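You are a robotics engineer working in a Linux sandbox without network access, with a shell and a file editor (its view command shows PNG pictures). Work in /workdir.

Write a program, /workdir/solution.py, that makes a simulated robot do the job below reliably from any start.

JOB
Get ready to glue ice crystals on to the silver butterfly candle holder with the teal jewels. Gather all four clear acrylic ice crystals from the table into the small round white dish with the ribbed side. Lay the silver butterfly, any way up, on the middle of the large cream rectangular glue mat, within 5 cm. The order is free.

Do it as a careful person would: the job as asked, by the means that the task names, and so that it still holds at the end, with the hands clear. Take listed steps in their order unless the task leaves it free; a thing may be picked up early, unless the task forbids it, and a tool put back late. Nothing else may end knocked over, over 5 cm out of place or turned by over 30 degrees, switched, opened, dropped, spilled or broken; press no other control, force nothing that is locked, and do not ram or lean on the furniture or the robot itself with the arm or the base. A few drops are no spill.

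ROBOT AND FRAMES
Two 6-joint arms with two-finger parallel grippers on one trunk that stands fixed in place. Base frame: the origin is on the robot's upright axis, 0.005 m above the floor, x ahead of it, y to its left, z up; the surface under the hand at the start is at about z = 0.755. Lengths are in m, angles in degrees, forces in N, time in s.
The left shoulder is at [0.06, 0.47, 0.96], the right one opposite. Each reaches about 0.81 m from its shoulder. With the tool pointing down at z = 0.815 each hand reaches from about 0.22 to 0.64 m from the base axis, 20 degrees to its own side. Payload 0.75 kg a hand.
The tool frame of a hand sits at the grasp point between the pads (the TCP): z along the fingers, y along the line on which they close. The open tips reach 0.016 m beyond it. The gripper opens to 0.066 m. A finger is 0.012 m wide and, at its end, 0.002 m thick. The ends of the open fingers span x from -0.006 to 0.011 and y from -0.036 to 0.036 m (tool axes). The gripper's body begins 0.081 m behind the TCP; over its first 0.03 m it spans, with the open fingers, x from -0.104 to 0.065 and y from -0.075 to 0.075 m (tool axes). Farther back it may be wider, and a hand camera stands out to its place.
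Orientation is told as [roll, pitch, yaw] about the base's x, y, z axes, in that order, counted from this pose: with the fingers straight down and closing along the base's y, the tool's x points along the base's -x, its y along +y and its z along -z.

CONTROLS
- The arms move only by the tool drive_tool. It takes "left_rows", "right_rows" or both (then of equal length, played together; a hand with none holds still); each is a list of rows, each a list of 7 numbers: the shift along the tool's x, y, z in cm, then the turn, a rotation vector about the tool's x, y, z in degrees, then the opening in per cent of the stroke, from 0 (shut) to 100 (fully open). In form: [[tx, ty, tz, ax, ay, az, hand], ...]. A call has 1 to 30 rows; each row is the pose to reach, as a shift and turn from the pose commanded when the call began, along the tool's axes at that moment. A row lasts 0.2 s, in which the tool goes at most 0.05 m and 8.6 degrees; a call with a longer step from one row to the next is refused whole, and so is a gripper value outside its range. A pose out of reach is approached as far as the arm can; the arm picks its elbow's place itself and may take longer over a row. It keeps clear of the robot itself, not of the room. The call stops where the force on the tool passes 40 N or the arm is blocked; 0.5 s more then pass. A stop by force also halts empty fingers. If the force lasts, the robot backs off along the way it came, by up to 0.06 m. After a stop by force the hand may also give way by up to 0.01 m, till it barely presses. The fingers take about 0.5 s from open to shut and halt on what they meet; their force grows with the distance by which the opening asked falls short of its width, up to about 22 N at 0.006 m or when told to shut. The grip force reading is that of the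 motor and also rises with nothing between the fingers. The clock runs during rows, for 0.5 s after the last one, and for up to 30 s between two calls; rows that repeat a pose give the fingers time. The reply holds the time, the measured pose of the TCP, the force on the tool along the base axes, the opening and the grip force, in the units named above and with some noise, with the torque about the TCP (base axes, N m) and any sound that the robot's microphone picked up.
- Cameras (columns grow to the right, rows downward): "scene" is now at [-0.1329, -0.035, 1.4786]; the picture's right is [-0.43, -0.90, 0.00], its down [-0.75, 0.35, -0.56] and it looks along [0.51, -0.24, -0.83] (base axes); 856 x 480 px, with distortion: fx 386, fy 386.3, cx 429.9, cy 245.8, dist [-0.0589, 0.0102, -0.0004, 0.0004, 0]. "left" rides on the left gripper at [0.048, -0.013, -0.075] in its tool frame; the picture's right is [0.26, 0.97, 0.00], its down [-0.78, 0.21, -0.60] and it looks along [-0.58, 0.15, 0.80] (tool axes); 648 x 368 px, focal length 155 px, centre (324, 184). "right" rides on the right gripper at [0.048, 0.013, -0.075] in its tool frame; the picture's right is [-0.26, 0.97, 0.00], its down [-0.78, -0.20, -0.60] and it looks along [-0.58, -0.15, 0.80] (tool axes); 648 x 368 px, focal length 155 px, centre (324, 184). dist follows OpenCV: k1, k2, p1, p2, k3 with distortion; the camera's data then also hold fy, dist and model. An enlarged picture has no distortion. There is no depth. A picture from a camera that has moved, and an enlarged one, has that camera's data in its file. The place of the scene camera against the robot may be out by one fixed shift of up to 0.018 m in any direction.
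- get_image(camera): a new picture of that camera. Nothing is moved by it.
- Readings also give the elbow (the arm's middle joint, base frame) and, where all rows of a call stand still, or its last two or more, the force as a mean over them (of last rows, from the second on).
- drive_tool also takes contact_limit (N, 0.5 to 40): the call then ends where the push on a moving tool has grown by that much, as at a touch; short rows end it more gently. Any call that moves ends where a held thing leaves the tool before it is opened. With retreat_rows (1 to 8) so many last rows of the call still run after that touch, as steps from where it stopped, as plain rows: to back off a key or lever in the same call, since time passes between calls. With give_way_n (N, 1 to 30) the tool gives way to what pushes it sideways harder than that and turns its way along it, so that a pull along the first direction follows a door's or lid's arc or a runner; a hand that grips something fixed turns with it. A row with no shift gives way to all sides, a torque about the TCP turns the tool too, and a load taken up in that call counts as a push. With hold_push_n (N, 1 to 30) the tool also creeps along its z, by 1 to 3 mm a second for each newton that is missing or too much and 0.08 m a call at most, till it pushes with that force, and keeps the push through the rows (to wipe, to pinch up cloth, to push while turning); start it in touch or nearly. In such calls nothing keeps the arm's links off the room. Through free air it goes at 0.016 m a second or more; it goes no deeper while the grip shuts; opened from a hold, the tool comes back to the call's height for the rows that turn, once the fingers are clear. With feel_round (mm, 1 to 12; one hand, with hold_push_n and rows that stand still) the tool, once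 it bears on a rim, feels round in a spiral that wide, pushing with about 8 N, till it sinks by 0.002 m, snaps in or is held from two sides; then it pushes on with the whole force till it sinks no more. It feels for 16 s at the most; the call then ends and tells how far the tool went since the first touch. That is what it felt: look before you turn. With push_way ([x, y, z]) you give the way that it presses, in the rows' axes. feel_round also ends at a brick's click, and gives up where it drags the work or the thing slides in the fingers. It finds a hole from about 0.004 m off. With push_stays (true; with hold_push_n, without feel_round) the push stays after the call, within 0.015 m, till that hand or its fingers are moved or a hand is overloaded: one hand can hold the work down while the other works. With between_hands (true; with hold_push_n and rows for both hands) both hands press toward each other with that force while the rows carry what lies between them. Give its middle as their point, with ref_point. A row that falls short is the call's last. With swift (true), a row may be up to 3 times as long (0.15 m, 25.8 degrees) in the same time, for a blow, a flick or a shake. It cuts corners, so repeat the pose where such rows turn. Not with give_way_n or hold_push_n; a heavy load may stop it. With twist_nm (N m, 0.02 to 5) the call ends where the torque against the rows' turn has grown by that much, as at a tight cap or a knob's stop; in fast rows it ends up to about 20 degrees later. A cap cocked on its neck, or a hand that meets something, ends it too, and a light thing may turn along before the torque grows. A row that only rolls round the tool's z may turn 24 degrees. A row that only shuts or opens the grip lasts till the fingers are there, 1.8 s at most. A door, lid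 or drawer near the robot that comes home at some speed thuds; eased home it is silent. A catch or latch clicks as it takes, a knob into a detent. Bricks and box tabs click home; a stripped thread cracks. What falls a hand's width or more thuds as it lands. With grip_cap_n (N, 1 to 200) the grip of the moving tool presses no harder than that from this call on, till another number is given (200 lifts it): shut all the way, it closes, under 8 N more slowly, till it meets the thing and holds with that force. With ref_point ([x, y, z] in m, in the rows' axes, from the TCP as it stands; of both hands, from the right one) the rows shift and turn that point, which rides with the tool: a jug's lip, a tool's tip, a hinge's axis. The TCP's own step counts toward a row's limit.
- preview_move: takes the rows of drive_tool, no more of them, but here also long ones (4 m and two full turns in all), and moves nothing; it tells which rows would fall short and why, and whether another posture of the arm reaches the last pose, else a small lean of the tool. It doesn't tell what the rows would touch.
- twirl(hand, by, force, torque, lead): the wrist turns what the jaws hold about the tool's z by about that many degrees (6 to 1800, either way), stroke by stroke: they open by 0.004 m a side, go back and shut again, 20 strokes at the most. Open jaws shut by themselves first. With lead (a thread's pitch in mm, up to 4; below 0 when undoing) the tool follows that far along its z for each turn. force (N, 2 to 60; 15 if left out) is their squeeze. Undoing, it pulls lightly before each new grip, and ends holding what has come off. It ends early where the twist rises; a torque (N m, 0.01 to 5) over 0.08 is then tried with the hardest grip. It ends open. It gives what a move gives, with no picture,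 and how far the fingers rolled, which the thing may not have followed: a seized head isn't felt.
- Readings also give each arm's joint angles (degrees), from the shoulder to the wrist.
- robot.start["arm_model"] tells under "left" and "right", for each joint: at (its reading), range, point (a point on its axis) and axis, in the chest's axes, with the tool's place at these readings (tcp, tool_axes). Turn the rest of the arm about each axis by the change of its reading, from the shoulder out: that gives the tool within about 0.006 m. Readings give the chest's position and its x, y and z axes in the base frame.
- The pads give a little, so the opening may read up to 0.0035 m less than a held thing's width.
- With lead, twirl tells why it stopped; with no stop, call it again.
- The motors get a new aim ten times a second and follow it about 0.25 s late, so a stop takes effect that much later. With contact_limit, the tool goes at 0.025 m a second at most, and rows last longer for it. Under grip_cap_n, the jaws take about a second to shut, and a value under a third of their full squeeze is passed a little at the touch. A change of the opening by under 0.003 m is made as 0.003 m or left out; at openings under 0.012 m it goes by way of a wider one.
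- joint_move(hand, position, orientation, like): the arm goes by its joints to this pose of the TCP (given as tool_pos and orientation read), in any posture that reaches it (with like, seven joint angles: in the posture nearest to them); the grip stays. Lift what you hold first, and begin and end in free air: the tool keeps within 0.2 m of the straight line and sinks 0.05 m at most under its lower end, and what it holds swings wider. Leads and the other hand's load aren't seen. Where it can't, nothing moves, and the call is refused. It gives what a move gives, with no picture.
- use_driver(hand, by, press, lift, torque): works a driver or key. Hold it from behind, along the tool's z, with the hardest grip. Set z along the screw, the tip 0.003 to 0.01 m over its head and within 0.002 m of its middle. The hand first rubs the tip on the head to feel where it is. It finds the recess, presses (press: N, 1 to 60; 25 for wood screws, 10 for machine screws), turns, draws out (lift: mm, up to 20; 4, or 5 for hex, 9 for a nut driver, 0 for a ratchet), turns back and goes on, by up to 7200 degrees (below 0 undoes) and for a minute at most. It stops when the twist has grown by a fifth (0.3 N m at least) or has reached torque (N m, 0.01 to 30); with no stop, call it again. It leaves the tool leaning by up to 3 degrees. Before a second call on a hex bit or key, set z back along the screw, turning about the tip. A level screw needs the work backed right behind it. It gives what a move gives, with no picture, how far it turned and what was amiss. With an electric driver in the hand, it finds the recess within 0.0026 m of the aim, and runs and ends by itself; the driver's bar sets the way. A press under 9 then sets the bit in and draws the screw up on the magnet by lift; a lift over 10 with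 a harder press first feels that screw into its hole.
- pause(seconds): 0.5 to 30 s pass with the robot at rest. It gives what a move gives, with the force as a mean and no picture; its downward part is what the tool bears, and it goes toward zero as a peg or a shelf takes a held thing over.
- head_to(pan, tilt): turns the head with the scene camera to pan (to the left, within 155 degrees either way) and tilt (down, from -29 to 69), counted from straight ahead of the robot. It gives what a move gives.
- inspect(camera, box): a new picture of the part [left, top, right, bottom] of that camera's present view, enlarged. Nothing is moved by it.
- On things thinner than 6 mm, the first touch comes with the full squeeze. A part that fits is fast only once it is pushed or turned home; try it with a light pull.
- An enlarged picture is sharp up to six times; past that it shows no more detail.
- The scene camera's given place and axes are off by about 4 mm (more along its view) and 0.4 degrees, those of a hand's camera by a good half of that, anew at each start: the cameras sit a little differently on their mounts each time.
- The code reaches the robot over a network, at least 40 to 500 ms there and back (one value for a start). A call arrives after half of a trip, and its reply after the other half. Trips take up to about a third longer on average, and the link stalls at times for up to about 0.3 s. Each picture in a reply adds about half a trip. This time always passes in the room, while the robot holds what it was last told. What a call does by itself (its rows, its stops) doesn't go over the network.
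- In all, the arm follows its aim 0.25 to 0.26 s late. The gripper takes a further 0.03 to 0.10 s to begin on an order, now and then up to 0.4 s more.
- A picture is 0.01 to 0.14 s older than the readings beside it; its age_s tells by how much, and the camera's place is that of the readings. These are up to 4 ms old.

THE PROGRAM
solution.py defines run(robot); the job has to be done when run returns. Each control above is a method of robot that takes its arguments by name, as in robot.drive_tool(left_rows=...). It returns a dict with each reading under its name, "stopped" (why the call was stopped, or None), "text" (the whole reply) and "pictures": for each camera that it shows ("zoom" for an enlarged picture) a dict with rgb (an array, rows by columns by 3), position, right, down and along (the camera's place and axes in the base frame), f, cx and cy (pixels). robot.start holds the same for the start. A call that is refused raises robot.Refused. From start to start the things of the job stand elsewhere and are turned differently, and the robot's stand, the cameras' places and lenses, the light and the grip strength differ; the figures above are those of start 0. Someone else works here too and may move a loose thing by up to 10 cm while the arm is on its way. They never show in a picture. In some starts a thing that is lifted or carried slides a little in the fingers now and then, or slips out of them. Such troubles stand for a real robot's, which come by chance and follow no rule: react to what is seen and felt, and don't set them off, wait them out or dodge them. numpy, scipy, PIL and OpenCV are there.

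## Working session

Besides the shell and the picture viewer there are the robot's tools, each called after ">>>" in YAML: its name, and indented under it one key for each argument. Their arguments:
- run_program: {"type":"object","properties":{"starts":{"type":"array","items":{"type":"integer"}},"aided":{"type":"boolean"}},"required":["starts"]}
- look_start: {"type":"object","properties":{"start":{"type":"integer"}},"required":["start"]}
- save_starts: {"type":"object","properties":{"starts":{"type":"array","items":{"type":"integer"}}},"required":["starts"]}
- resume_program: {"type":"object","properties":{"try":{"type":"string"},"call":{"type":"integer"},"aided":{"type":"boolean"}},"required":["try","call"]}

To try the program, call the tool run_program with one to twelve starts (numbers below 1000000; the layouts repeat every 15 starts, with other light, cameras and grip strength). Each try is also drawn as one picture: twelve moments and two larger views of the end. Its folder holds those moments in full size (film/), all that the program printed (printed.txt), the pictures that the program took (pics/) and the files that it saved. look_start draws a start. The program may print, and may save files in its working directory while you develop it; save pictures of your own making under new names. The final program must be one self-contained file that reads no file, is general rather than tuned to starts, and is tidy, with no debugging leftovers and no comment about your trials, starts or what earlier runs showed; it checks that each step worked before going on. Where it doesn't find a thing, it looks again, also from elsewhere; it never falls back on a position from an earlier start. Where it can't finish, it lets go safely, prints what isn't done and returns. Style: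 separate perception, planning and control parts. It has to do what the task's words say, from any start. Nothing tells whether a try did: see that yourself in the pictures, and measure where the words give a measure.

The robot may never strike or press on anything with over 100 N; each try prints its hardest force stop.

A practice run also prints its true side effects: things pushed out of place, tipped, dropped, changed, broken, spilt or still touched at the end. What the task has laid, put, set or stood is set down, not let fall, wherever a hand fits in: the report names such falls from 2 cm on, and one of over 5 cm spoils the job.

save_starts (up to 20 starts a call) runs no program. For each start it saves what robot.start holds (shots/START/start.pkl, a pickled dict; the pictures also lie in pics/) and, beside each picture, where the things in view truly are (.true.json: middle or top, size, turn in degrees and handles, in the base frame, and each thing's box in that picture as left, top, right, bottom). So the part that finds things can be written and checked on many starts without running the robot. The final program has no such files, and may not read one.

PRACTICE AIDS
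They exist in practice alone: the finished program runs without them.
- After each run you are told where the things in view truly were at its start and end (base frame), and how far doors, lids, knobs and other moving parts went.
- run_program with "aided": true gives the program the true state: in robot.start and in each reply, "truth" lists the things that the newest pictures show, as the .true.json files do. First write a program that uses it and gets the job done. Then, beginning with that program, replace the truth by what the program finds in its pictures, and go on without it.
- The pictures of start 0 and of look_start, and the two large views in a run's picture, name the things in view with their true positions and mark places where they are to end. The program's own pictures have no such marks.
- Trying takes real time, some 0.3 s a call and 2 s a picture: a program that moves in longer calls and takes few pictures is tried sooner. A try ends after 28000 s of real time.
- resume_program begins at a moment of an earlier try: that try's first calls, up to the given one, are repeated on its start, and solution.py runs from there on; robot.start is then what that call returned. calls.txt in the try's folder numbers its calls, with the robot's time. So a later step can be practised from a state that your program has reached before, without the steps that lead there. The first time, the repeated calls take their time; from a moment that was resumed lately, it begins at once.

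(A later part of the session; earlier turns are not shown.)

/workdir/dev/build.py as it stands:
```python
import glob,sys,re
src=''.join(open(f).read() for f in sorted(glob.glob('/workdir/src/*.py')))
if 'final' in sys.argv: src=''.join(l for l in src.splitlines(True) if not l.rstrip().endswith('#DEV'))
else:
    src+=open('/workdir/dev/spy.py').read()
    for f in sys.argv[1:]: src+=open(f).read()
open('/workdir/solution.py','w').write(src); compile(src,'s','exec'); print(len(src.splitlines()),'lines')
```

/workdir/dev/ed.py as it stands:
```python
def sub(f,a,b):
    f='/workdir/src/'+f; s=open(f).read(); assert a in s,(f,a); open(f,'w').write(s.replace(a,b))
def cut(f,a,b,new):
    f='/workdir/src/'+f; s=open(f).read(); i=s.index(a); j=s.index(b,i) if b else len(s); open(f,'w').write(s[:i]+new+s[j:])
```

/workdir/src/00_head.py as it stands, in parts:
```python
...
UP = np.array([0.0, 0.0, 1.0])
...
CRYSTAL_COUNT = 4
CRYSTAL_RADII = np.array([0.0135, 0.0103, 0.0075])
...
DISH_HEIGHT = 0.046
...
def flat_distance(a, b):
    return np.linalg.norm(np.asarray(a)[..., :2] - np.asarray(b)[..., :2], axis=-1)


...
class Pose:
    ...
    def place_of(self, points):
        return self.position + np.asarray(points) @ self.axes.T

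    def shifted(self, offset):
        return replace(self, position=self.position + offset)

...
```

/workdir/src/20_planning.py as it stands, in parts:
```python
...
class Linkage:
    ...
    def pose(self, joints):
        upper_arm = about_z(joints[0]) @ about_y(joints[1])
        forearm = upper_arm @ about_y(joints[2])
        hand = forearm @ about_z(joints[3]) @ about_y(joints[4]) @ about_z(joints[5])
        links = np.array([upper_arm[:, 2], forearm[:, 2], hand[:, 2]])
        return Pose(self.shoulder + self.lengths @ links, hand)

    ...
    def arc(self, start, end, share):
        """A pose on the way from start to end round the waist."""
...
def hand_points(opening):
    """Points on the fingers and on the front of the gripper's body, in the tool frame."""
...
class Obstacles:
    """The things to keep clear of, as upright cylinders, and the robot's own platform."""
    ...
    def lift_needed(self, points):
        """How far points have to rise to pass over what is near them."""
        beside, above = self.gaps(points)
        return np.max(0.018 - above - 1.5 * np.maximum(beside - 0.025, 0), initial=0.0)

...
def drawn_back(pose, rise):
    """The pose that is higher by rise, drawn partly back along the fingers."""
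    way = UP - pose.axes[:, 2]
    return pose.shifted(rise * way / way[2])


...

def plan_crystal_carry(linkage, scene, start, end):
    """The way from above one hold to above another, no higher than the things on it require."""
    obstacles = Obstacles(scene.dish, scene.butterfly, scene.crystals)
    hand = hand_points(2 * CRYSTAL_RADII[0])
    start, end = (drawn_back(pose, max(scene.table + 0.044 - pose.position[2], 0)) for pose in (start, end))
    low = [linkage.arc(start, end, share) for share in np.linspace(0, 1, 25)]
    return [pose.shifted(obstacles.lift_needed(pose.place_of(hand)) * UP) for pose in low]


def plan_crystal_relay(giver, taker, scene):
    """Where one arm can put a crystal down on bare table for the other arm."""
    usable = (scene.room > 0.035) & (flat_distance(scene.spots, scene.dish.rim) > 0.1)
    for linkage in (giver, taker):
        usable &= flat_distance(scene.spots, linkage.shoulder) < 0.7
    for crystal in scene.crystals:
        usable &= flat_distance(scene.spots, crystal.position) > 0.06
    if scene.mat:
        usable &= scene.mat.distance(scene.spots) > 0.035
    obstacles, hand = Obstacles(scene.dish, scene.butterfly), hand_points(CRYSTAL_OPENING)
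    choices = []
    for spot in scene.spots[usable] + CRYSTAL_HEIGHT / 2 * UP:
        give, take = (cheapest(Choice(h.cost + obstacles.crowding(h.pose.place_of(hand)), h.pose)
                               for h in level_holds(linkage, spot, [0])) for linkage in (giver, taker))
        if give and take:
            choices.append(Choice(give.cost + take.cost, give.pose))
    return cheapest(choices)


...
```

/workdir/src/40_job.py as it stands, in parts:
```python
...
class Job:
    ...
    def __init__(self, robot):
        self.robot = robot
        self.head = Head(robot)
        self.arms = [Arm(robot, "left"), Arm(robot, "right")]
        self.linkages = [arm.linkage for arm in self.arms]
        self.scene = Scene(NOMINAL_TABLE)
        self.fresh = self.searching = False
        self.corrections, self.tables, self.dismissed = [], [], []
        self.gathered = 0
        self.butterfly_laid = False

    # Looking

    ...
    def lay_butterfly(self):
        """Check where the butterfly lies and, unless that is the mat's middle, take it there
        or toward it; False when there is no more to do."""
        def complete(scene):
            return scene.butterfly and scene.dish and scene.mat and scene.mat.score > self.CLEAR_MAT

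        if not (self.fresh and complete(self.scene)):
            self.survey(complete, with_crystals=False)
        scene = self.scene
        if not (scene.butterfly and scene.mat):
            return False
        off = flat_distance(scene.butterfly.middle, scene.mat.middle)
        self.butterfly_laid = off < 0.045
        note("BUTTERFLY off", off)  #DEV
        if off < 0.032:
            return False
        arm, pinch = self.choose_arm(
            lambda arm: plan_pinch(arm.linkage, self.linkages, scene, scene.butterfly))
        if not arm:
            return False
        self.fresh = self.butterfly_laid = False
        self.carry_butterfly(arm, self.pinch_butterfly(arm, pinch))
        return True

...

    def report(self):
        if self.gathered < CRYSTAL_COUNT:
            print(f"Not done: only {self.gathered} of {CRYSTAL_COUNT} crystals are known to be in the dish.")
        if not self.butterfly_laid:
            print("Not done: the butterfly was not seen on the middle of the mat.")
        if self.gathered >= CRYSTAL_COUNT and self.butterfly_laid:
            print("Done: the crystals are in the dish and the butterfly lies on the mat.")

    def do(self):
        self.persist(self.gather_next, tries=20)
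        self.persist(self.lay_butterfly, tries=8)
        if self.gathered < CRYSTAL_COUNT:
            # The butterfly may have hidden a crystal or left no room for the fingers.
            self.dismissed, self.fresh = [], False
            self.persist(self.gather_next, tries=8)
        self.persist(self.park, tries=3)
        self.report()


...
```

>>> run_program:
  starts: [1,4,5,7,9,12]
  aided: true

```text
start 1: the program ran to its end; ended at 643 s after 354 calls; force stops 0; side effects: none; picture: runs/016_start1/film.png
truly, at the start (base frame, m): acrylic ice crystal middle [0.421, 0.298, 0.761], turned 3.0 degrees; bead dish top [0.417, 0.167, 0.762], turned -88.0 degrees; acrylic ice crystal middle [0.331, 0.376, 0.761], turned -34.0 degrees; acrylic ice crystal middle [0.276, 0.225, 0.761], turned -35.0 degrees; acrylic ice crystal middle [0.279, 0.138, 0.761], turned -152.0 degrees; jewelled butterfly candle holder middle [0.612, 0.132, 0.772], turned 152.0 degrees; silicone glue mat middle [0.341, -0.084, 0.754], turned 109.0 degrees; bead dish middle [0.417, 0.167, 0.777], turned -88.0 degrees; hot glue stick middle [0.602, -0.245, 0.865], turned -92.0 degrees; seven-stone rhinestone strip middle [0.531, 0.423, 0.755], turned -88.0 degrees; hot glue stick middle [0.645, -0.122, 0.757], turned -92.0 degrees; seven-stone rhinestone strip middle [0.551, 0.423, 0.755], turned -88.0 degrees; cordless glue gun middle [0.6, -0.303, 0.818], turned -92.0 degrees; tweezers leg middle [0.558, 0.314, 0.758], turned to -0.0 degrees (shut 0.0, open 4.0); spare rhinestone sheet middle [0.581, 0.425, 0.754], turned -88.0 degrees; wax gem picker middle [0.579, 0.345, 0.757], turned -6.0 degrees
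truly, at the end (base frame, m): acrylic ice crystal middle [0.468, 0.152, 0.769], turned -60.0 degrees; bead dish top [0.456, 0.171, 0.762], turned -89.0 degrees; acrylic ice crystal middle [0.446, 0.19, 0.769], turned -65.0 degrees; acrylic ice crystal middle [0.436, 0.156, 0.769], turned -60.0 degrees; acrylic ice crystal middle [0.457, 0.174, 0.774], turned 119.0 degrees; jewelled butterfly candle holder middle [0.346, -0.089, 0.774], turned 114.0 degrees; silicone glue mat middle [0.341, -0.084, 0.754], turned 109.0 degrees
truly, parts that move: tweezers leg turns from 0 (shut) to 4 (open) degrees: -0 at the start, -0 to -0 on the way, -0 at the end; glue gun trigger slides from 0 (shut) to 8 (open) mm: -0 at the start, -0 to -0 on the way, -0 at the end
Trying again: simulated slip
Trying again: the butterfly is not where it was expected
Done: the crystals are in the dish and the butterfly lies on the mat.

start 4: the program ran to its end; ended at 632 s after 413 calls; force stops 0; side effects: none; picture: runs/016_start4/film.png
truly, at the start (base frame, m): acrylic ice crystal middle [0.383, 0.202, 0.772], turned -16.0 degrees; bead dish top [0.478, 0.151, 0.773], turned 100.0 degrees; acrylic ice crystal middle [0.48, 0.416, 0.772], turned 173.0 degrees; acrylic ice crystal middle [0.42, 0.353, 0.772], turned 23.0 degrees; acrylic ice crystal middle [0.317, 0.257, 0.772], turned 124.0 degrees; jewelled butterfly candle holder middle [0.642, 0.154, 0.783], turned 159.0 degrees; silicone glue mat middle [0.44, -0.108, 0.765], turned -164.0 degrees; bead dish middle [0.478, 0.151, 0.788], turned 100.0 degrees; tweezers middle [0.575, 0.325, 0.769], turned 12.0 degrees; tweezers leg middle [0.567, 0.329, 0.769], turned to -0.0 degrees (shut 0.0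, open 4.0); large rhinestone sheet middle [0.619, 0.249, 0.765], turned -68.0 degrees; wax gem picker middle [0.584, 0.362, 0.768], turned 1.0 degrees; seven-stone rhinestone strip middle [0.528, 0.434, 0.766], turned -81.0 degrees; seven-stone rhinestone strip middle [0.548, 0.437, 0.766], turned -81.0 degrees; hot glue stick middle [0.675, -0.222, 0.876], turned -85.0 degrees; spare rhinestone sheet middle [0.577, 0.442, 0.765], turned -81.0 degrees
truly, at the end (base frame, m): acrylic ice crystal middle [0.464, 0.166, 0.78], turned -27.0 degrees; bead dish top [0.475, 0.144, 0.773], turned 98.0 degrees; acrylic ice crystal middle [0.498, 0.148, 0.783], turned -152.0 degrees; acrylic ice crystal middle [0.471, 0.145, 0.784], turned -36.0 degrees; acrylic ice crystal middle [0.489, 0.126, 0.78], turned 149.0 degrees; jewelled butterfly candle holder middle [0.45, -0.119, 0.785], turned 122.0 degrees; silicone glue mat middle [0.44, -0.109, 0.765], turned -164.0 degrees
truly, parts that move: tweezers leg turns from 0 (shut) to 4 (open) degrees: -0 at the start, -0 to -0 on the way, -0 at the end; glue gun trigger slides from 0 (shut) to 8 (open) mm: -0 at the start, -0 to -0 on the way, -0 at the end
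Trying again: simulated slip
Trying again: the butterfly is not where it was expected
Done: the crystals are in the dish and the butterfly lies on the mat.

start 5: the program ran to its end; ended at 607 s after 400 calls; force stops 0; side effects: none; picture: runs/016_start5/film.png
truly, at the start (base frame, m): acrylic ice crystal middle [0.432, 0.295, 0.762], turned 84.0 degrees; bead dish top [0.476, 0.17, 0.763], turned 0.0 degrees; acrylic ice crystal middle [0.317, 0.435, 0.762], turned 120.0 degrees; acrylic ice crystal middle [0.31, 0.301, 0.762], turned 57.0 degrees; acrylic ice crystal middle [0.293, 0.173, 0.762], turned -165.0 degrees; jewelled butterfly candle holder middle [0.632, 0.217, 0.773], turned 161.0 degrees; silicone glue mat middle [0.412, -0.103, 0.755], turned -20.0 degrees; bead dish middle [0.476, 0.17, 0.778], turned 0.0 degrees; tweezers leg middle [0.552, 0.389, 0.759], turned to -0.0 degrees (shut 0.0, open 4.0); tweezers middle [0.56, 0.386, 0.759], turned 14.0 degrees; wax gem picker middle [0.568, 0.423, 0.758], turned 3.0 degrees; spare rhinestone sheet middle [0.559, 0.502, 0.755], turned -79.0 degrees; large rhinestone sheet middle [0.607, 0.312, 0.755], turned -66.0 degrees; teaspoon middle [0.558, 0.588, 0.762], turned 5.0 degrees; hot glue stick middle [0.678, -0.157, 0.866], turned -83.0 degrees
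truly, at the end (base frame, m): acrylic ice crystal middle [0.473, 0.17, 0.777], turned 96.0 degrees; bead dish top [0.474, 0.168, 0.763], turned 2.0 degrees; acrylic ice crystal middle [0.461, 0.183, 0.77], turned 147.0 degrees; acrylic ice crystal middle [0.459, 0.15, 0.773], turned -15.0 degrees; acrylic ice crystal middle [0.496, 0.157, 0.77], turned 152.0 degrees; jewelled butterfly candle holder middle [0.421, -0.101, 0.775], turned 114.0 degrees; silicone glue mat middle [0.411, -0.103, 0.755], turned -20.0 degrees
truly, parts that move: tweezers leg turns from 0 (shut) to 4 (open) degrees: -0 at the start, -0 to -0 on the way, -0 at the end; glue gun trigger slides from 0 (shut) to 8 (open) mm: -0 at the start, -0 to -0 on the way, -0 at the end
Trying again: simulated slip
Trying again: the butterfly is not where it was expected
Done: the crystals are in the dish and the butterfly lies on the mat.

start 7: the program ran to its end; ended at 594 s after 362 calls; force stops 0; side effects: none; picture: runs/016_start7/film.png
truly, at the start (base frame, m): acrylic ice crystal middle [0.32, 0.147, 0.759], turned 179.0 degrees; bead dish top [0.384, 0.068, 0.759], turned -155.0 degrees; acrylic ice crystal middle [0.355, 0.306, 0.759], turned -90.0 degrees; acrylic ice crystal middle [0.349, 0.359, 0.759], turned -35.0 degrees; acrylic ice crystal middle [0.243, 0.09, 0.759], turned -107.0 degrees; jewelled butterfly candle holder middle [0.601, 0.115, 0.77], turned 156.0 degrees; silicone glue mat middle [0.39, -0.203, 0.752], turned -83.0 degrees; bead dish middle [0.384, 0.068, 0.774], turned -155.0 degrees; spare rhinestone sheet middle [0.552, 0.406, 0.752], turned -84.0 degrees; wax gem picker middle [0.555, 0.326, 0.755], turned -2.0 degrees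; tweezers leg middle [0.536, 0.293, 0.756], turned to -0.0 degrees (shut 0.0, open 4.0); tweezers middle [0.543, 0.29, 0.756], turned 9.0 degrees; hot glue stick middle [0.651, -0.136, 0.755], turned -88.0 degrees; teaspoon middle [0.559, 0.491, 0.758], turned 0.0 degrees; gift card middle [0.51, 0.599, 0.752], turned -85.0 degrees; cordless glue gun middle [0.617, -0.32, 0.815], turned -88.0 degrees
truly, at the end (base frame, m): acrylic ice crystal middle [0.373, 0.076, 0.767], turned 130.0 degrees; bead dish top [0.381, 0.068, 0.759], turned -156.0 degrees; acrylic ice crystal middle [0.393, 0.049, 0.767], turned -49.0 degrees; acrylic ice crystal middle [0.405, 0.069, 0.769], turned 172.0 degrees; acrylic ice crystal middle [0.381, 0.069, 0.779], turned -61.0 degrees; jewelled butterfly candle holder middle [0.372, -0.198, 0.771], turned 112.0 degrees; silicone glue mat middle [0.39, -0.204, 0.752], turned -83.0 degrees
truly, parts that move: tweezers leg turns from 0 (shut) to 4 (open) degrees: -0 at the start, -0 to -0 on the way, -0 at the end; glue gun switch slides from 0 (shut) to 7 (open) mm: 0 at the start, 0 to 0 on the way, 0 at the end; glue gun trigger slides from 0 (shut) to 8 (open) mm: -0 at the start, -0 to -0 on the way, -0 at the end
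Trying again: simulated slip
Trying again: the butterfly is not where it was expected
Trying again: the left arm stopped: stopped in row 4 (left hand): the held thing left the tool; the commanded pose is now the measured one
Done: the crystals are in the dish and the butterfly lies on the mat.

start 9: the program ran to its end; ended at 675 s after 450 calls; force stops 0; side effects: none; picture: runs/016_start9/film.png
truly, at the start (base frame, m): acrylic ice crystal middle [0.411, 0.235, 0.775], turned 103.0 degrees; bead dish top [0.39, 0.042, 0.776], turned -84.0 degrees; acrylic ice crystal middle [0.343, 0.214, 0.775], turned -89.0 degrees; acrylic ice crystal middle [0.3, 0.131, 0.775], turned -66.0 degrees; acrylic ice crystal middle [0.291, -0.019, 0.775], turned 94.0 degrees; jewelled butterfly candle holder middle [0.63, 0.061, 0.787], turned 150.0 degrees; silicone glue mat middle [0.401, -0.19, 0.769], turned -90.0 degrees; bead dish middle [0.39, 0.042, 0.791], turned -84.0 degrees; tweezers leg middle [0.585, 0.246, 0.773], turned to -0.0 degrees (shut 0.0, open 4.0); tweezers middle [0.592, 0.241, 0.773], turned 3.0 degrees; wax gem picker middle [0.607, 0.276, 0.772], turned -8.0 degrees; spare rhinestone sheet middle [0.613, 0.355, 0.768], turned -90.0 degrees; large rhinestone sheet middle [0.624, 0.159, 0.768], turned -77.0 degrees; hot glue stick middle [0.603, -0.315, 0.88], turned -94.0 degrees; teaspoon middle [0.629, 0.439, 0.775], turned -6.0 degrees
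truly, at the end (base frame, m): acrylic ice crystal middle [0.414, 0.022, 0.783], turned 59.0 degrees; bead dish top [0.396, 0.038, 0.776], turned -78.0 degrees; acrylic ice crystal middle [0.396, 0.038, 0.783], turned -37.0 degrees; acrylic ice crystal middle [0.38, 0.055, 0.786], turned 15.0 degrees; acrylic ice crystal middle [0.401, 0.034, 0.795], turned 144.0 degrees; jewelled butterfly candle holder middle [0.413, -0.212, 0.788], turned 104.0 degrees; silicone glue mat middle [0.401, -0.19, 0.769], turned -90.0 degrees
truly, parts that move: tweezers leg turns from 0 (shut) to 4 (open) degrees: -0 at the start, -0 to -0 on the way, -0 at the end; glue gun trigger slides from 0 (shut) to 8 (open) mm: -0 at the start, -0 to -0 on the way, -0 at the end
Trying again: the dish is not where it was mapped
Trying again: simulated slip
Done: the crystals are in the dish and the butterfly lies on the mat.

start 12: the program ran to its end; ended at 540 s after 374 calls; force stops 0; side effects: none; picture: runs/016_start12/film.png
truly, at the start (base frame, m): acrylic ice crystal middle [0.501, 0.374, 0.772], turned 170.0 degrees; bead dish top [0.454, 0.126, 0.772], turned 165.0 degrees; acrylic ice crystal middle [0.436, 0.439, 0.772], turned -51.0 degrees; acrylic ice crystal middle [0.453, 0.23, 0.772], turned 29.0 degrees; acrylic ice crystal middle [0.319, 0.334, 0.772], turned -176.0 degrees; jewelled butterfly candle holder middle [0.638, 0.184, 0.783], turned 150.0 degrees; silicone glue mat middle [0.381, -0.107, 0.765], turned 36.0 degrees; bead dish middle [0.454, 0.126, 0.787], turned 165.0 degrees; hot glue stick middle [0.615, -0.192, 0.876], turned -94.0 degrees; glue gun trigger middle [0.613, -0.232, 0.841], slid to -0.0 (shut 0.0,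 open 0.008); cordless glue gun middle [0.612, -0.25, 0.828], turned -94.0 degrees; tweezers middle [0.597, 0.363, 0.769], turned 3.0 degrees; large rhinestone sheet middle [0.63, 0.282, 0.764], turned -76.0 degrees; tweezers leg middle [0.59, 0.368, 0.769], turned to -0.0 degrees (shut 0.0, open 4.0); wax gem picker middle [0.612, 0.398, 0.768], turned -8.0 degrees; hot glue stick middle [0.51, -0.392, 0.77], turned -94.0 degrees
truly, at the end (base frame, m): acrylic ice crystal middle [0.451, 0.119, 0.781], turned -41.0 degrees; bead dish top [0.453, 0.119, 0.772], turned 161.0 degrees; acrylic ice crystal middle [0.47, 0.102, 0.78], turned -46.0 degrees; acrylic ice crystal middle [0.479, 0.124, 0.78], turned -85.0 degrees; acrylic ice crystal middle [0.438, 0.135, 0.78], turned 179.0 degrees; jewelled butterfly candle holder middle [0.368, -0.131, 0.784], turned 114.0 degrees; silicone glue mat middle [0.381, -0.108, 0.765], turned 36.0 degrees
truly, parts that move: glue gun trigger slides from 0 (shut) to 8 (open) mm: -0 at the start, -0 to -0 on the way, -0 at the end; tweezers leg turns from 0 (shut) to 4 (open) degrees: -0 at the start, -0 to -0 on the way, -0 at the end; glue gun switch slides from 0 (shut) to 7 (open) mm: 0 at the start, 0 to 0 on the way, 0 at the end
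Trying again: simulated slip
Trying again: the butterfly is not where it was expected
Done: the crystals are in the dish and the butterfly lies on the mat.
```

```bash
cd /workdir && for s in 1 4 5 7 9 12; do echo == $s; grep -E "DISTURB|CRYSTAL|  dish|BUTTERFLY|STOPPED" runs/016_start$s/log.txt | cut -c1-95 | sed 's/^\[[0-9 ]*\]//' | tr '\n' '|' | tr -s ' '; echo; done
```

```text
== 1
 DISTURB crystal [ 0.0189 -0.034 0. ]| CRYSTAL left [0.4469 0.272 0.762 ] 1.2630011 0.0864| dish [0.4005 0.1989 0.7995] [ 17.5 -32.2 -0.3] 0.99 [ 1. -0. 22.]| dish [0.4179 0.1668 0.7995] [-2.4 -0.8 0.9] 1.17 [-1. -1. 23.]| CRYSTAL left [0.3104 0.4073 0.7603] 1.2359194 0.0629| dish [0.4256 0.1501 0.7994] [-8. 11.5 0.5] 1.18 [-1. -1. 23.]| CRYSTAL left [0.2659 0.2405 0.7602] 1.1259766 0.0237| DISTURB drop 20| DISTURB dish [0.076 0.0133 0. ]| CRYSTAL left [0.2788 0.1377 0.7603] 1.138442 0.3001| dish [0.4948 0.1772 0.8 ] [-35.9 -8.5 1.3] 1.08 [-1. -3. 24.]| dish [0.4589 0.1686 0.8 ] [ 0.1 2.6 -1.3] 1.21 [-1. -1. 22.]| DISTURB bf [ 0.0466 -0.0364 0. ]| BUTTERFLY off 0.3638| DISTURB mat [ 0.0086 -0.064 0. ]| BUTTERFLY off 0.3838| BUTTERFLY off 0.0669| BUTTERFLY off 0.007|
== 4
 DISTURB crystal [0.0942 0.0071 0. ]| CRYSTAL left [0.5004 0.2105 0.762 ] 1.0840259 3.9214| DISTURB dish [-0.0762 -0.0418 0. ]| CRYSTAL left [0.3393 0.2603 0.762 ] 0.9750345 0.07| dish [0.406 0.1069 0.8131] [67.7 48.2 -5.2] 1.21 [-4. 4. 20.]| dish [0.4738 0.1551 0.8131] [ 2.3 -3.8 -0.5] 1.18 [-2. 0. 25.]| CRYSTAL left [0.384 0.2018 0.7722] 0.8688694 0.1128| dish [0.4743 0.1517 0.8132] [ 0.1 -2.9 -1.2] 1.22 [-3. -0. 24.]| CRYSTAL left [0.4842 0.4222 0.7723] 0.7863492 0.1173| DISTURB drop 15| CRYSTAL left [0.5122 0.2502 0.7722] 0.89703035 0.1273| dish [0.4757 0.147 0.8132] [-1.3 1.6 -2.2] 1.22 [-2. -0. 23.]| CRYSTAL left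 [0.4146 0.3563 0.7721] 0.6623716 0.2785| dish [0.4767 0.1466 0.8129] [-3. 1.9 -1.8] 1.21 [-2. -1. 23.]| DISTURB bf [-0.0616 -0.0382 0. ]| BUTTERFLY off 0.2743| DISTURB mat [-0.0839 -0.0359 0. ]| BUTTERFLY off 0.4218| BUTTERFLY off 0.113| BUTTERFLY off 0.0119|
== 5
 DISTURB crystal [-0.0199 -0.0922 0. ]| CRYSTAL left [0.2771 0.078 0.762 ] 1.1323471 0.146| DISTURB dish [-0.0478 -0.0086 0. ]| CRYSTAL left [0.2974 0.1703 0.762 ] 1.1087577 0.0294| dish [0.4331 0.1667 0.7998] [45.1 9. -1.9] 1.05 [ 2. 6. 20.]| dish [0.4782 0.1758 0.7998] [-1.8 0.9 -1.8] 1.14 [ 0. 7. 20.]| CRYSTAL left [0.3209 0.4453 0.7601] 1.000024 0.1401| dish [0.4748 0.1726 0.8004] [ 0.6 3.6 -0.4] 1.11 [ 0. 6. 22.]| CRYSTAL left [0.3111 0.3047 0.7607] 0.8846417 0.1598| DISTURB drop 18| CRYSTAL left [0.3092 0.1998 0.7606] 1.2000719 0.097| dish [0.479 0.1729 0.8002] [-2.8 4.8 -1.4] 1.14 [ 1. 7. 21.]| CRYSTAL left [0.4364 0.2991 0.7604] 0.70087355 0.0893| dish [0.4753 0.178 0.8004] [-0.1 -1.2 -2.8] 1.07 [ 0. 6. 20.]| DISTURB bf [-0.0503 -0.0858 0. ]| BUTTERFLY off 0.2935| DISTURB mat [-0.0395 -0.0737 0. ]| BUTTERFLY off 0.4757| BUTTERFLY off 0.1035| BUTTERFLY off 0.0041|
== 7
 DISTURB crystal [-0.0625 -0.0624 0. ]| CRYSTAL left [0.2906 0.2398 0.762 ] 1.2625573 0.1457| DISTURB dish [-0.0874 -0.0104 0. ]| CRYSTAL left [0.3538 0.3021 0.762 ] 1.2468762 0.0608| dish [0.2994 0.0618 0.7974] [86.8 15.6 -8.2] 0.85 [ 2. 9. 15.]| dish [0.3862 0.0773 0.7974] [-3.4 -3.2 -1.3] 1.27 [-1. 6. 22.]| CRYSTAL left [0.322 0.152 0.7583] 1.1539611 0.0893| dish [0.3822 0.0745 0.7977] [-1.6 -0.4 -1.2] 1.26 [-0. 6. 22.]| CRYSTAL left [0.3482 0.3635 0.7586] 1.1270908 0.0842| DISTURB drop 21| CRYSTAL left [0.4358 0.2075 0.7583] 1.2041794 0.1419| dish [0.3831 0.072 0.7977] [-2.8 2. -0.5] 1.25 [-1. 6. 23.]| CRYSTAL left [0.2445 0.094 0.7586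] 1.0188162 0.5365| dish [0.3805 0.0741 0.798 ] [ 0.1 0.3 -0.7] 1.24 [-0. 6. 23.]| DISTURB bf [-0.0811 -0.0232 0. ]| BUTTERFLY off 0.3263| DISTURB mat [-0.0012 0.066 0. ]| BUTTERFLY off 0.3322| STOPPED drive_tool stopped in row 4 (left hand): the held thing left the tool; the co| BUTTERFLY off 0.385| BUTTERFLY off 0.0209|
== 9
 DISTURB crystal [0.0289 0.0414 0. ]| CRYSTAL left [0.3969 0.2538 0.762 ] 1.1842824 0.8335| dish [0.4399 0.0151 0.814 ] [-40.1 26.9 -6.3] 1.02 [10. -0. 17.]| dish [0.3998 0.0419 0.814 ] [-4.3 -0. -6. ] 1.15 [ 6. -0. 17.]| CRYSTAL left [0.4606 0.2161 0.7745] 1.0415163 0.2764| DISTURB dish [0.0903 0.0014 0. ]| CRYSTAL left [0.3685 0.2128 0.7745] 1.2161484 1.767| dish [0.4931 0.0362 0.8157] None None None| CRYSTAL left [0.3477 0.2172 0.7742] 1.2391156 0.3958| dish [0.4048 0.0329 0.8143] [-6.1 8.3 -0.7] 1.20 [ 3. 3. 23.]| CRYSTAL left [0.3016 0.1329 0.7741] 1.0218494 0.2991| DISTURB drop 20| CRYSTAL left [ 0.2921 -0.0245 0.7741] 0.95262426 0.6869| dish [0.4062 0.0358 0.814 ] [-8.5 6.6 -0.7] 1.18 [ 2. 3. 22.]| DISTURB bf [-0.0356 0.0145 0. ]| BUTTERFLY off 0.3424| DISTURB mat [-0.0223 0.0508 0. ]| BUTTERFLY off 0.0505| BUTTERFLY off 0.0376| BUTTERFLY off 0.0213|
== 12
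 DISTURB crystal [-0.018 0.0253 0. ]| CRYSTAL left [0.4284 0.4727 0.762 ] 1.3531466 0.2293| dish [0.4749 0.0937 0.8108] [-24.1 26.6 -1.2] 1.24 [-3. -6. 23.]| dish [0.4508 0.1203 0.8108] [-0.6 1.9 -0.5] 1.21 [-4. -4. 23.]| CRYSTAL left [0.3351 0.3069 0.7705] 1.3091574 0.0979| dish [0.4409 0.1348 0.8115] [ 11.5 -18.2 1.4] 1.04 [-2. -4. 26.]| dish [0.4524 0.1166 0.8115] [-1.5 0.3 0.7] 1.14 [-3. -4. 25.]| CRYSTAL left [0.5108 0.3606 0.7712] 1.2125466 0.1339| DISTURB drop 12| DISTURB dish [-0.0689 0.0011 0. ]| CRYSTAL left [0.4529 0.2239 0.7715] 1.248355 0.0334| dish [0.3873 0.1144 0.8121] [56.9 2.5 2.2] 1.11 [-10. -4. 27.]| dish [0.4442 0.1169 0.8121] [ 6.8 0.3 -0.6] 1.16 [-3. -4. 24.]| CRYSTAL left [0.537 0.2432 0.7717] 1.1484826 0.9928| dish [0.4502 0.1176 0.8123] [ 0.8 -1.4 -0.1] 1.14 [-3. -3. 25.]| DISTURB bf [ 0.0365 -0.0104 0. ]| BUTTERFLY off 0.4137| DISTURB mat [-0.0256 -0.0776 0. ]| BUTTERFLY off 0.4726| BUTTERFLY off 0.0884| BUTTERFLY off 0.0271|
```

```bash
cd /workdir/dev && python3 - <<'E'
from ed import *
cut('20_planning.py','def plan_crystal_carry','def plan_crystal_relay','''def plan_crystal_carry(linkage, scene, start, end):
    """The way from above one hold to above another. It clears the dish wherever that stands."""
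    obstacles, hand = Obstacles(scene.dish, scene.butterfly), hand_points(2 * CRYSTAL_RADII[0])
    height = scene.table + DISH_HEIGHT + 0.032
    start, end = (drawn_back(pose, max(height - pose.position[2], 0)) for pose in (start, end))
    level = [linkage.arc(start, end, share) for share in np.linspace(0, 1, 25)]
    return [pose.shifted(obstacles.lift_needed(pose.place_of(hand)) * UP) for pose in level]


''')
sub('40_job.py','''        self.butterfly_laid = False

''','''        self.butterfly_trouble = "it was not found"

''')
sub('40_job.py','''        if not (scene.butterfly and scene.mat):
            return False
        off = flat_distance(scene.butterfly.middle, scene.mat.middle)
        self.butterfly_laid = off < 0.045
''','''        if not (scene.butterfly and scene.mat):
            self.butterfly_trouble = "it or the mat was not found"
            return False
        off = flat_distance(scene.butterfly.middle, scene.mat.middle)
        self.butterfly_trouble = "neither arm can reach it and take it there" if off > 0.045 else None
''')
sub('40_job.py','''        self.fresh = self.butterfly_laid = False
''','''        self.fresh, self.butterfly_trouble = False, "the tries ran out"
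''')
cut('40_job.py','    def report(self):','    def do(self):','''    def report(self):
        undone = []
        if self.gathered < CRYSTAL_COUNT:
            undone.append(f"only {self.gathered} of the crystals are known to be in the dish")
        if self.butterfly_trouble:
            undone.append(f"the butterfly is not known to lie on the mat ({self.butterfly_trouble})")
        if undone:
            print(f"Not done: {'; '.join(undone)}.")
        else:
            print("Done: the crystals are in the dish and the butterfly lies on the mat.")

''')
E
cd ..; python3 dev/build.py
```

```text
1763 lines
```

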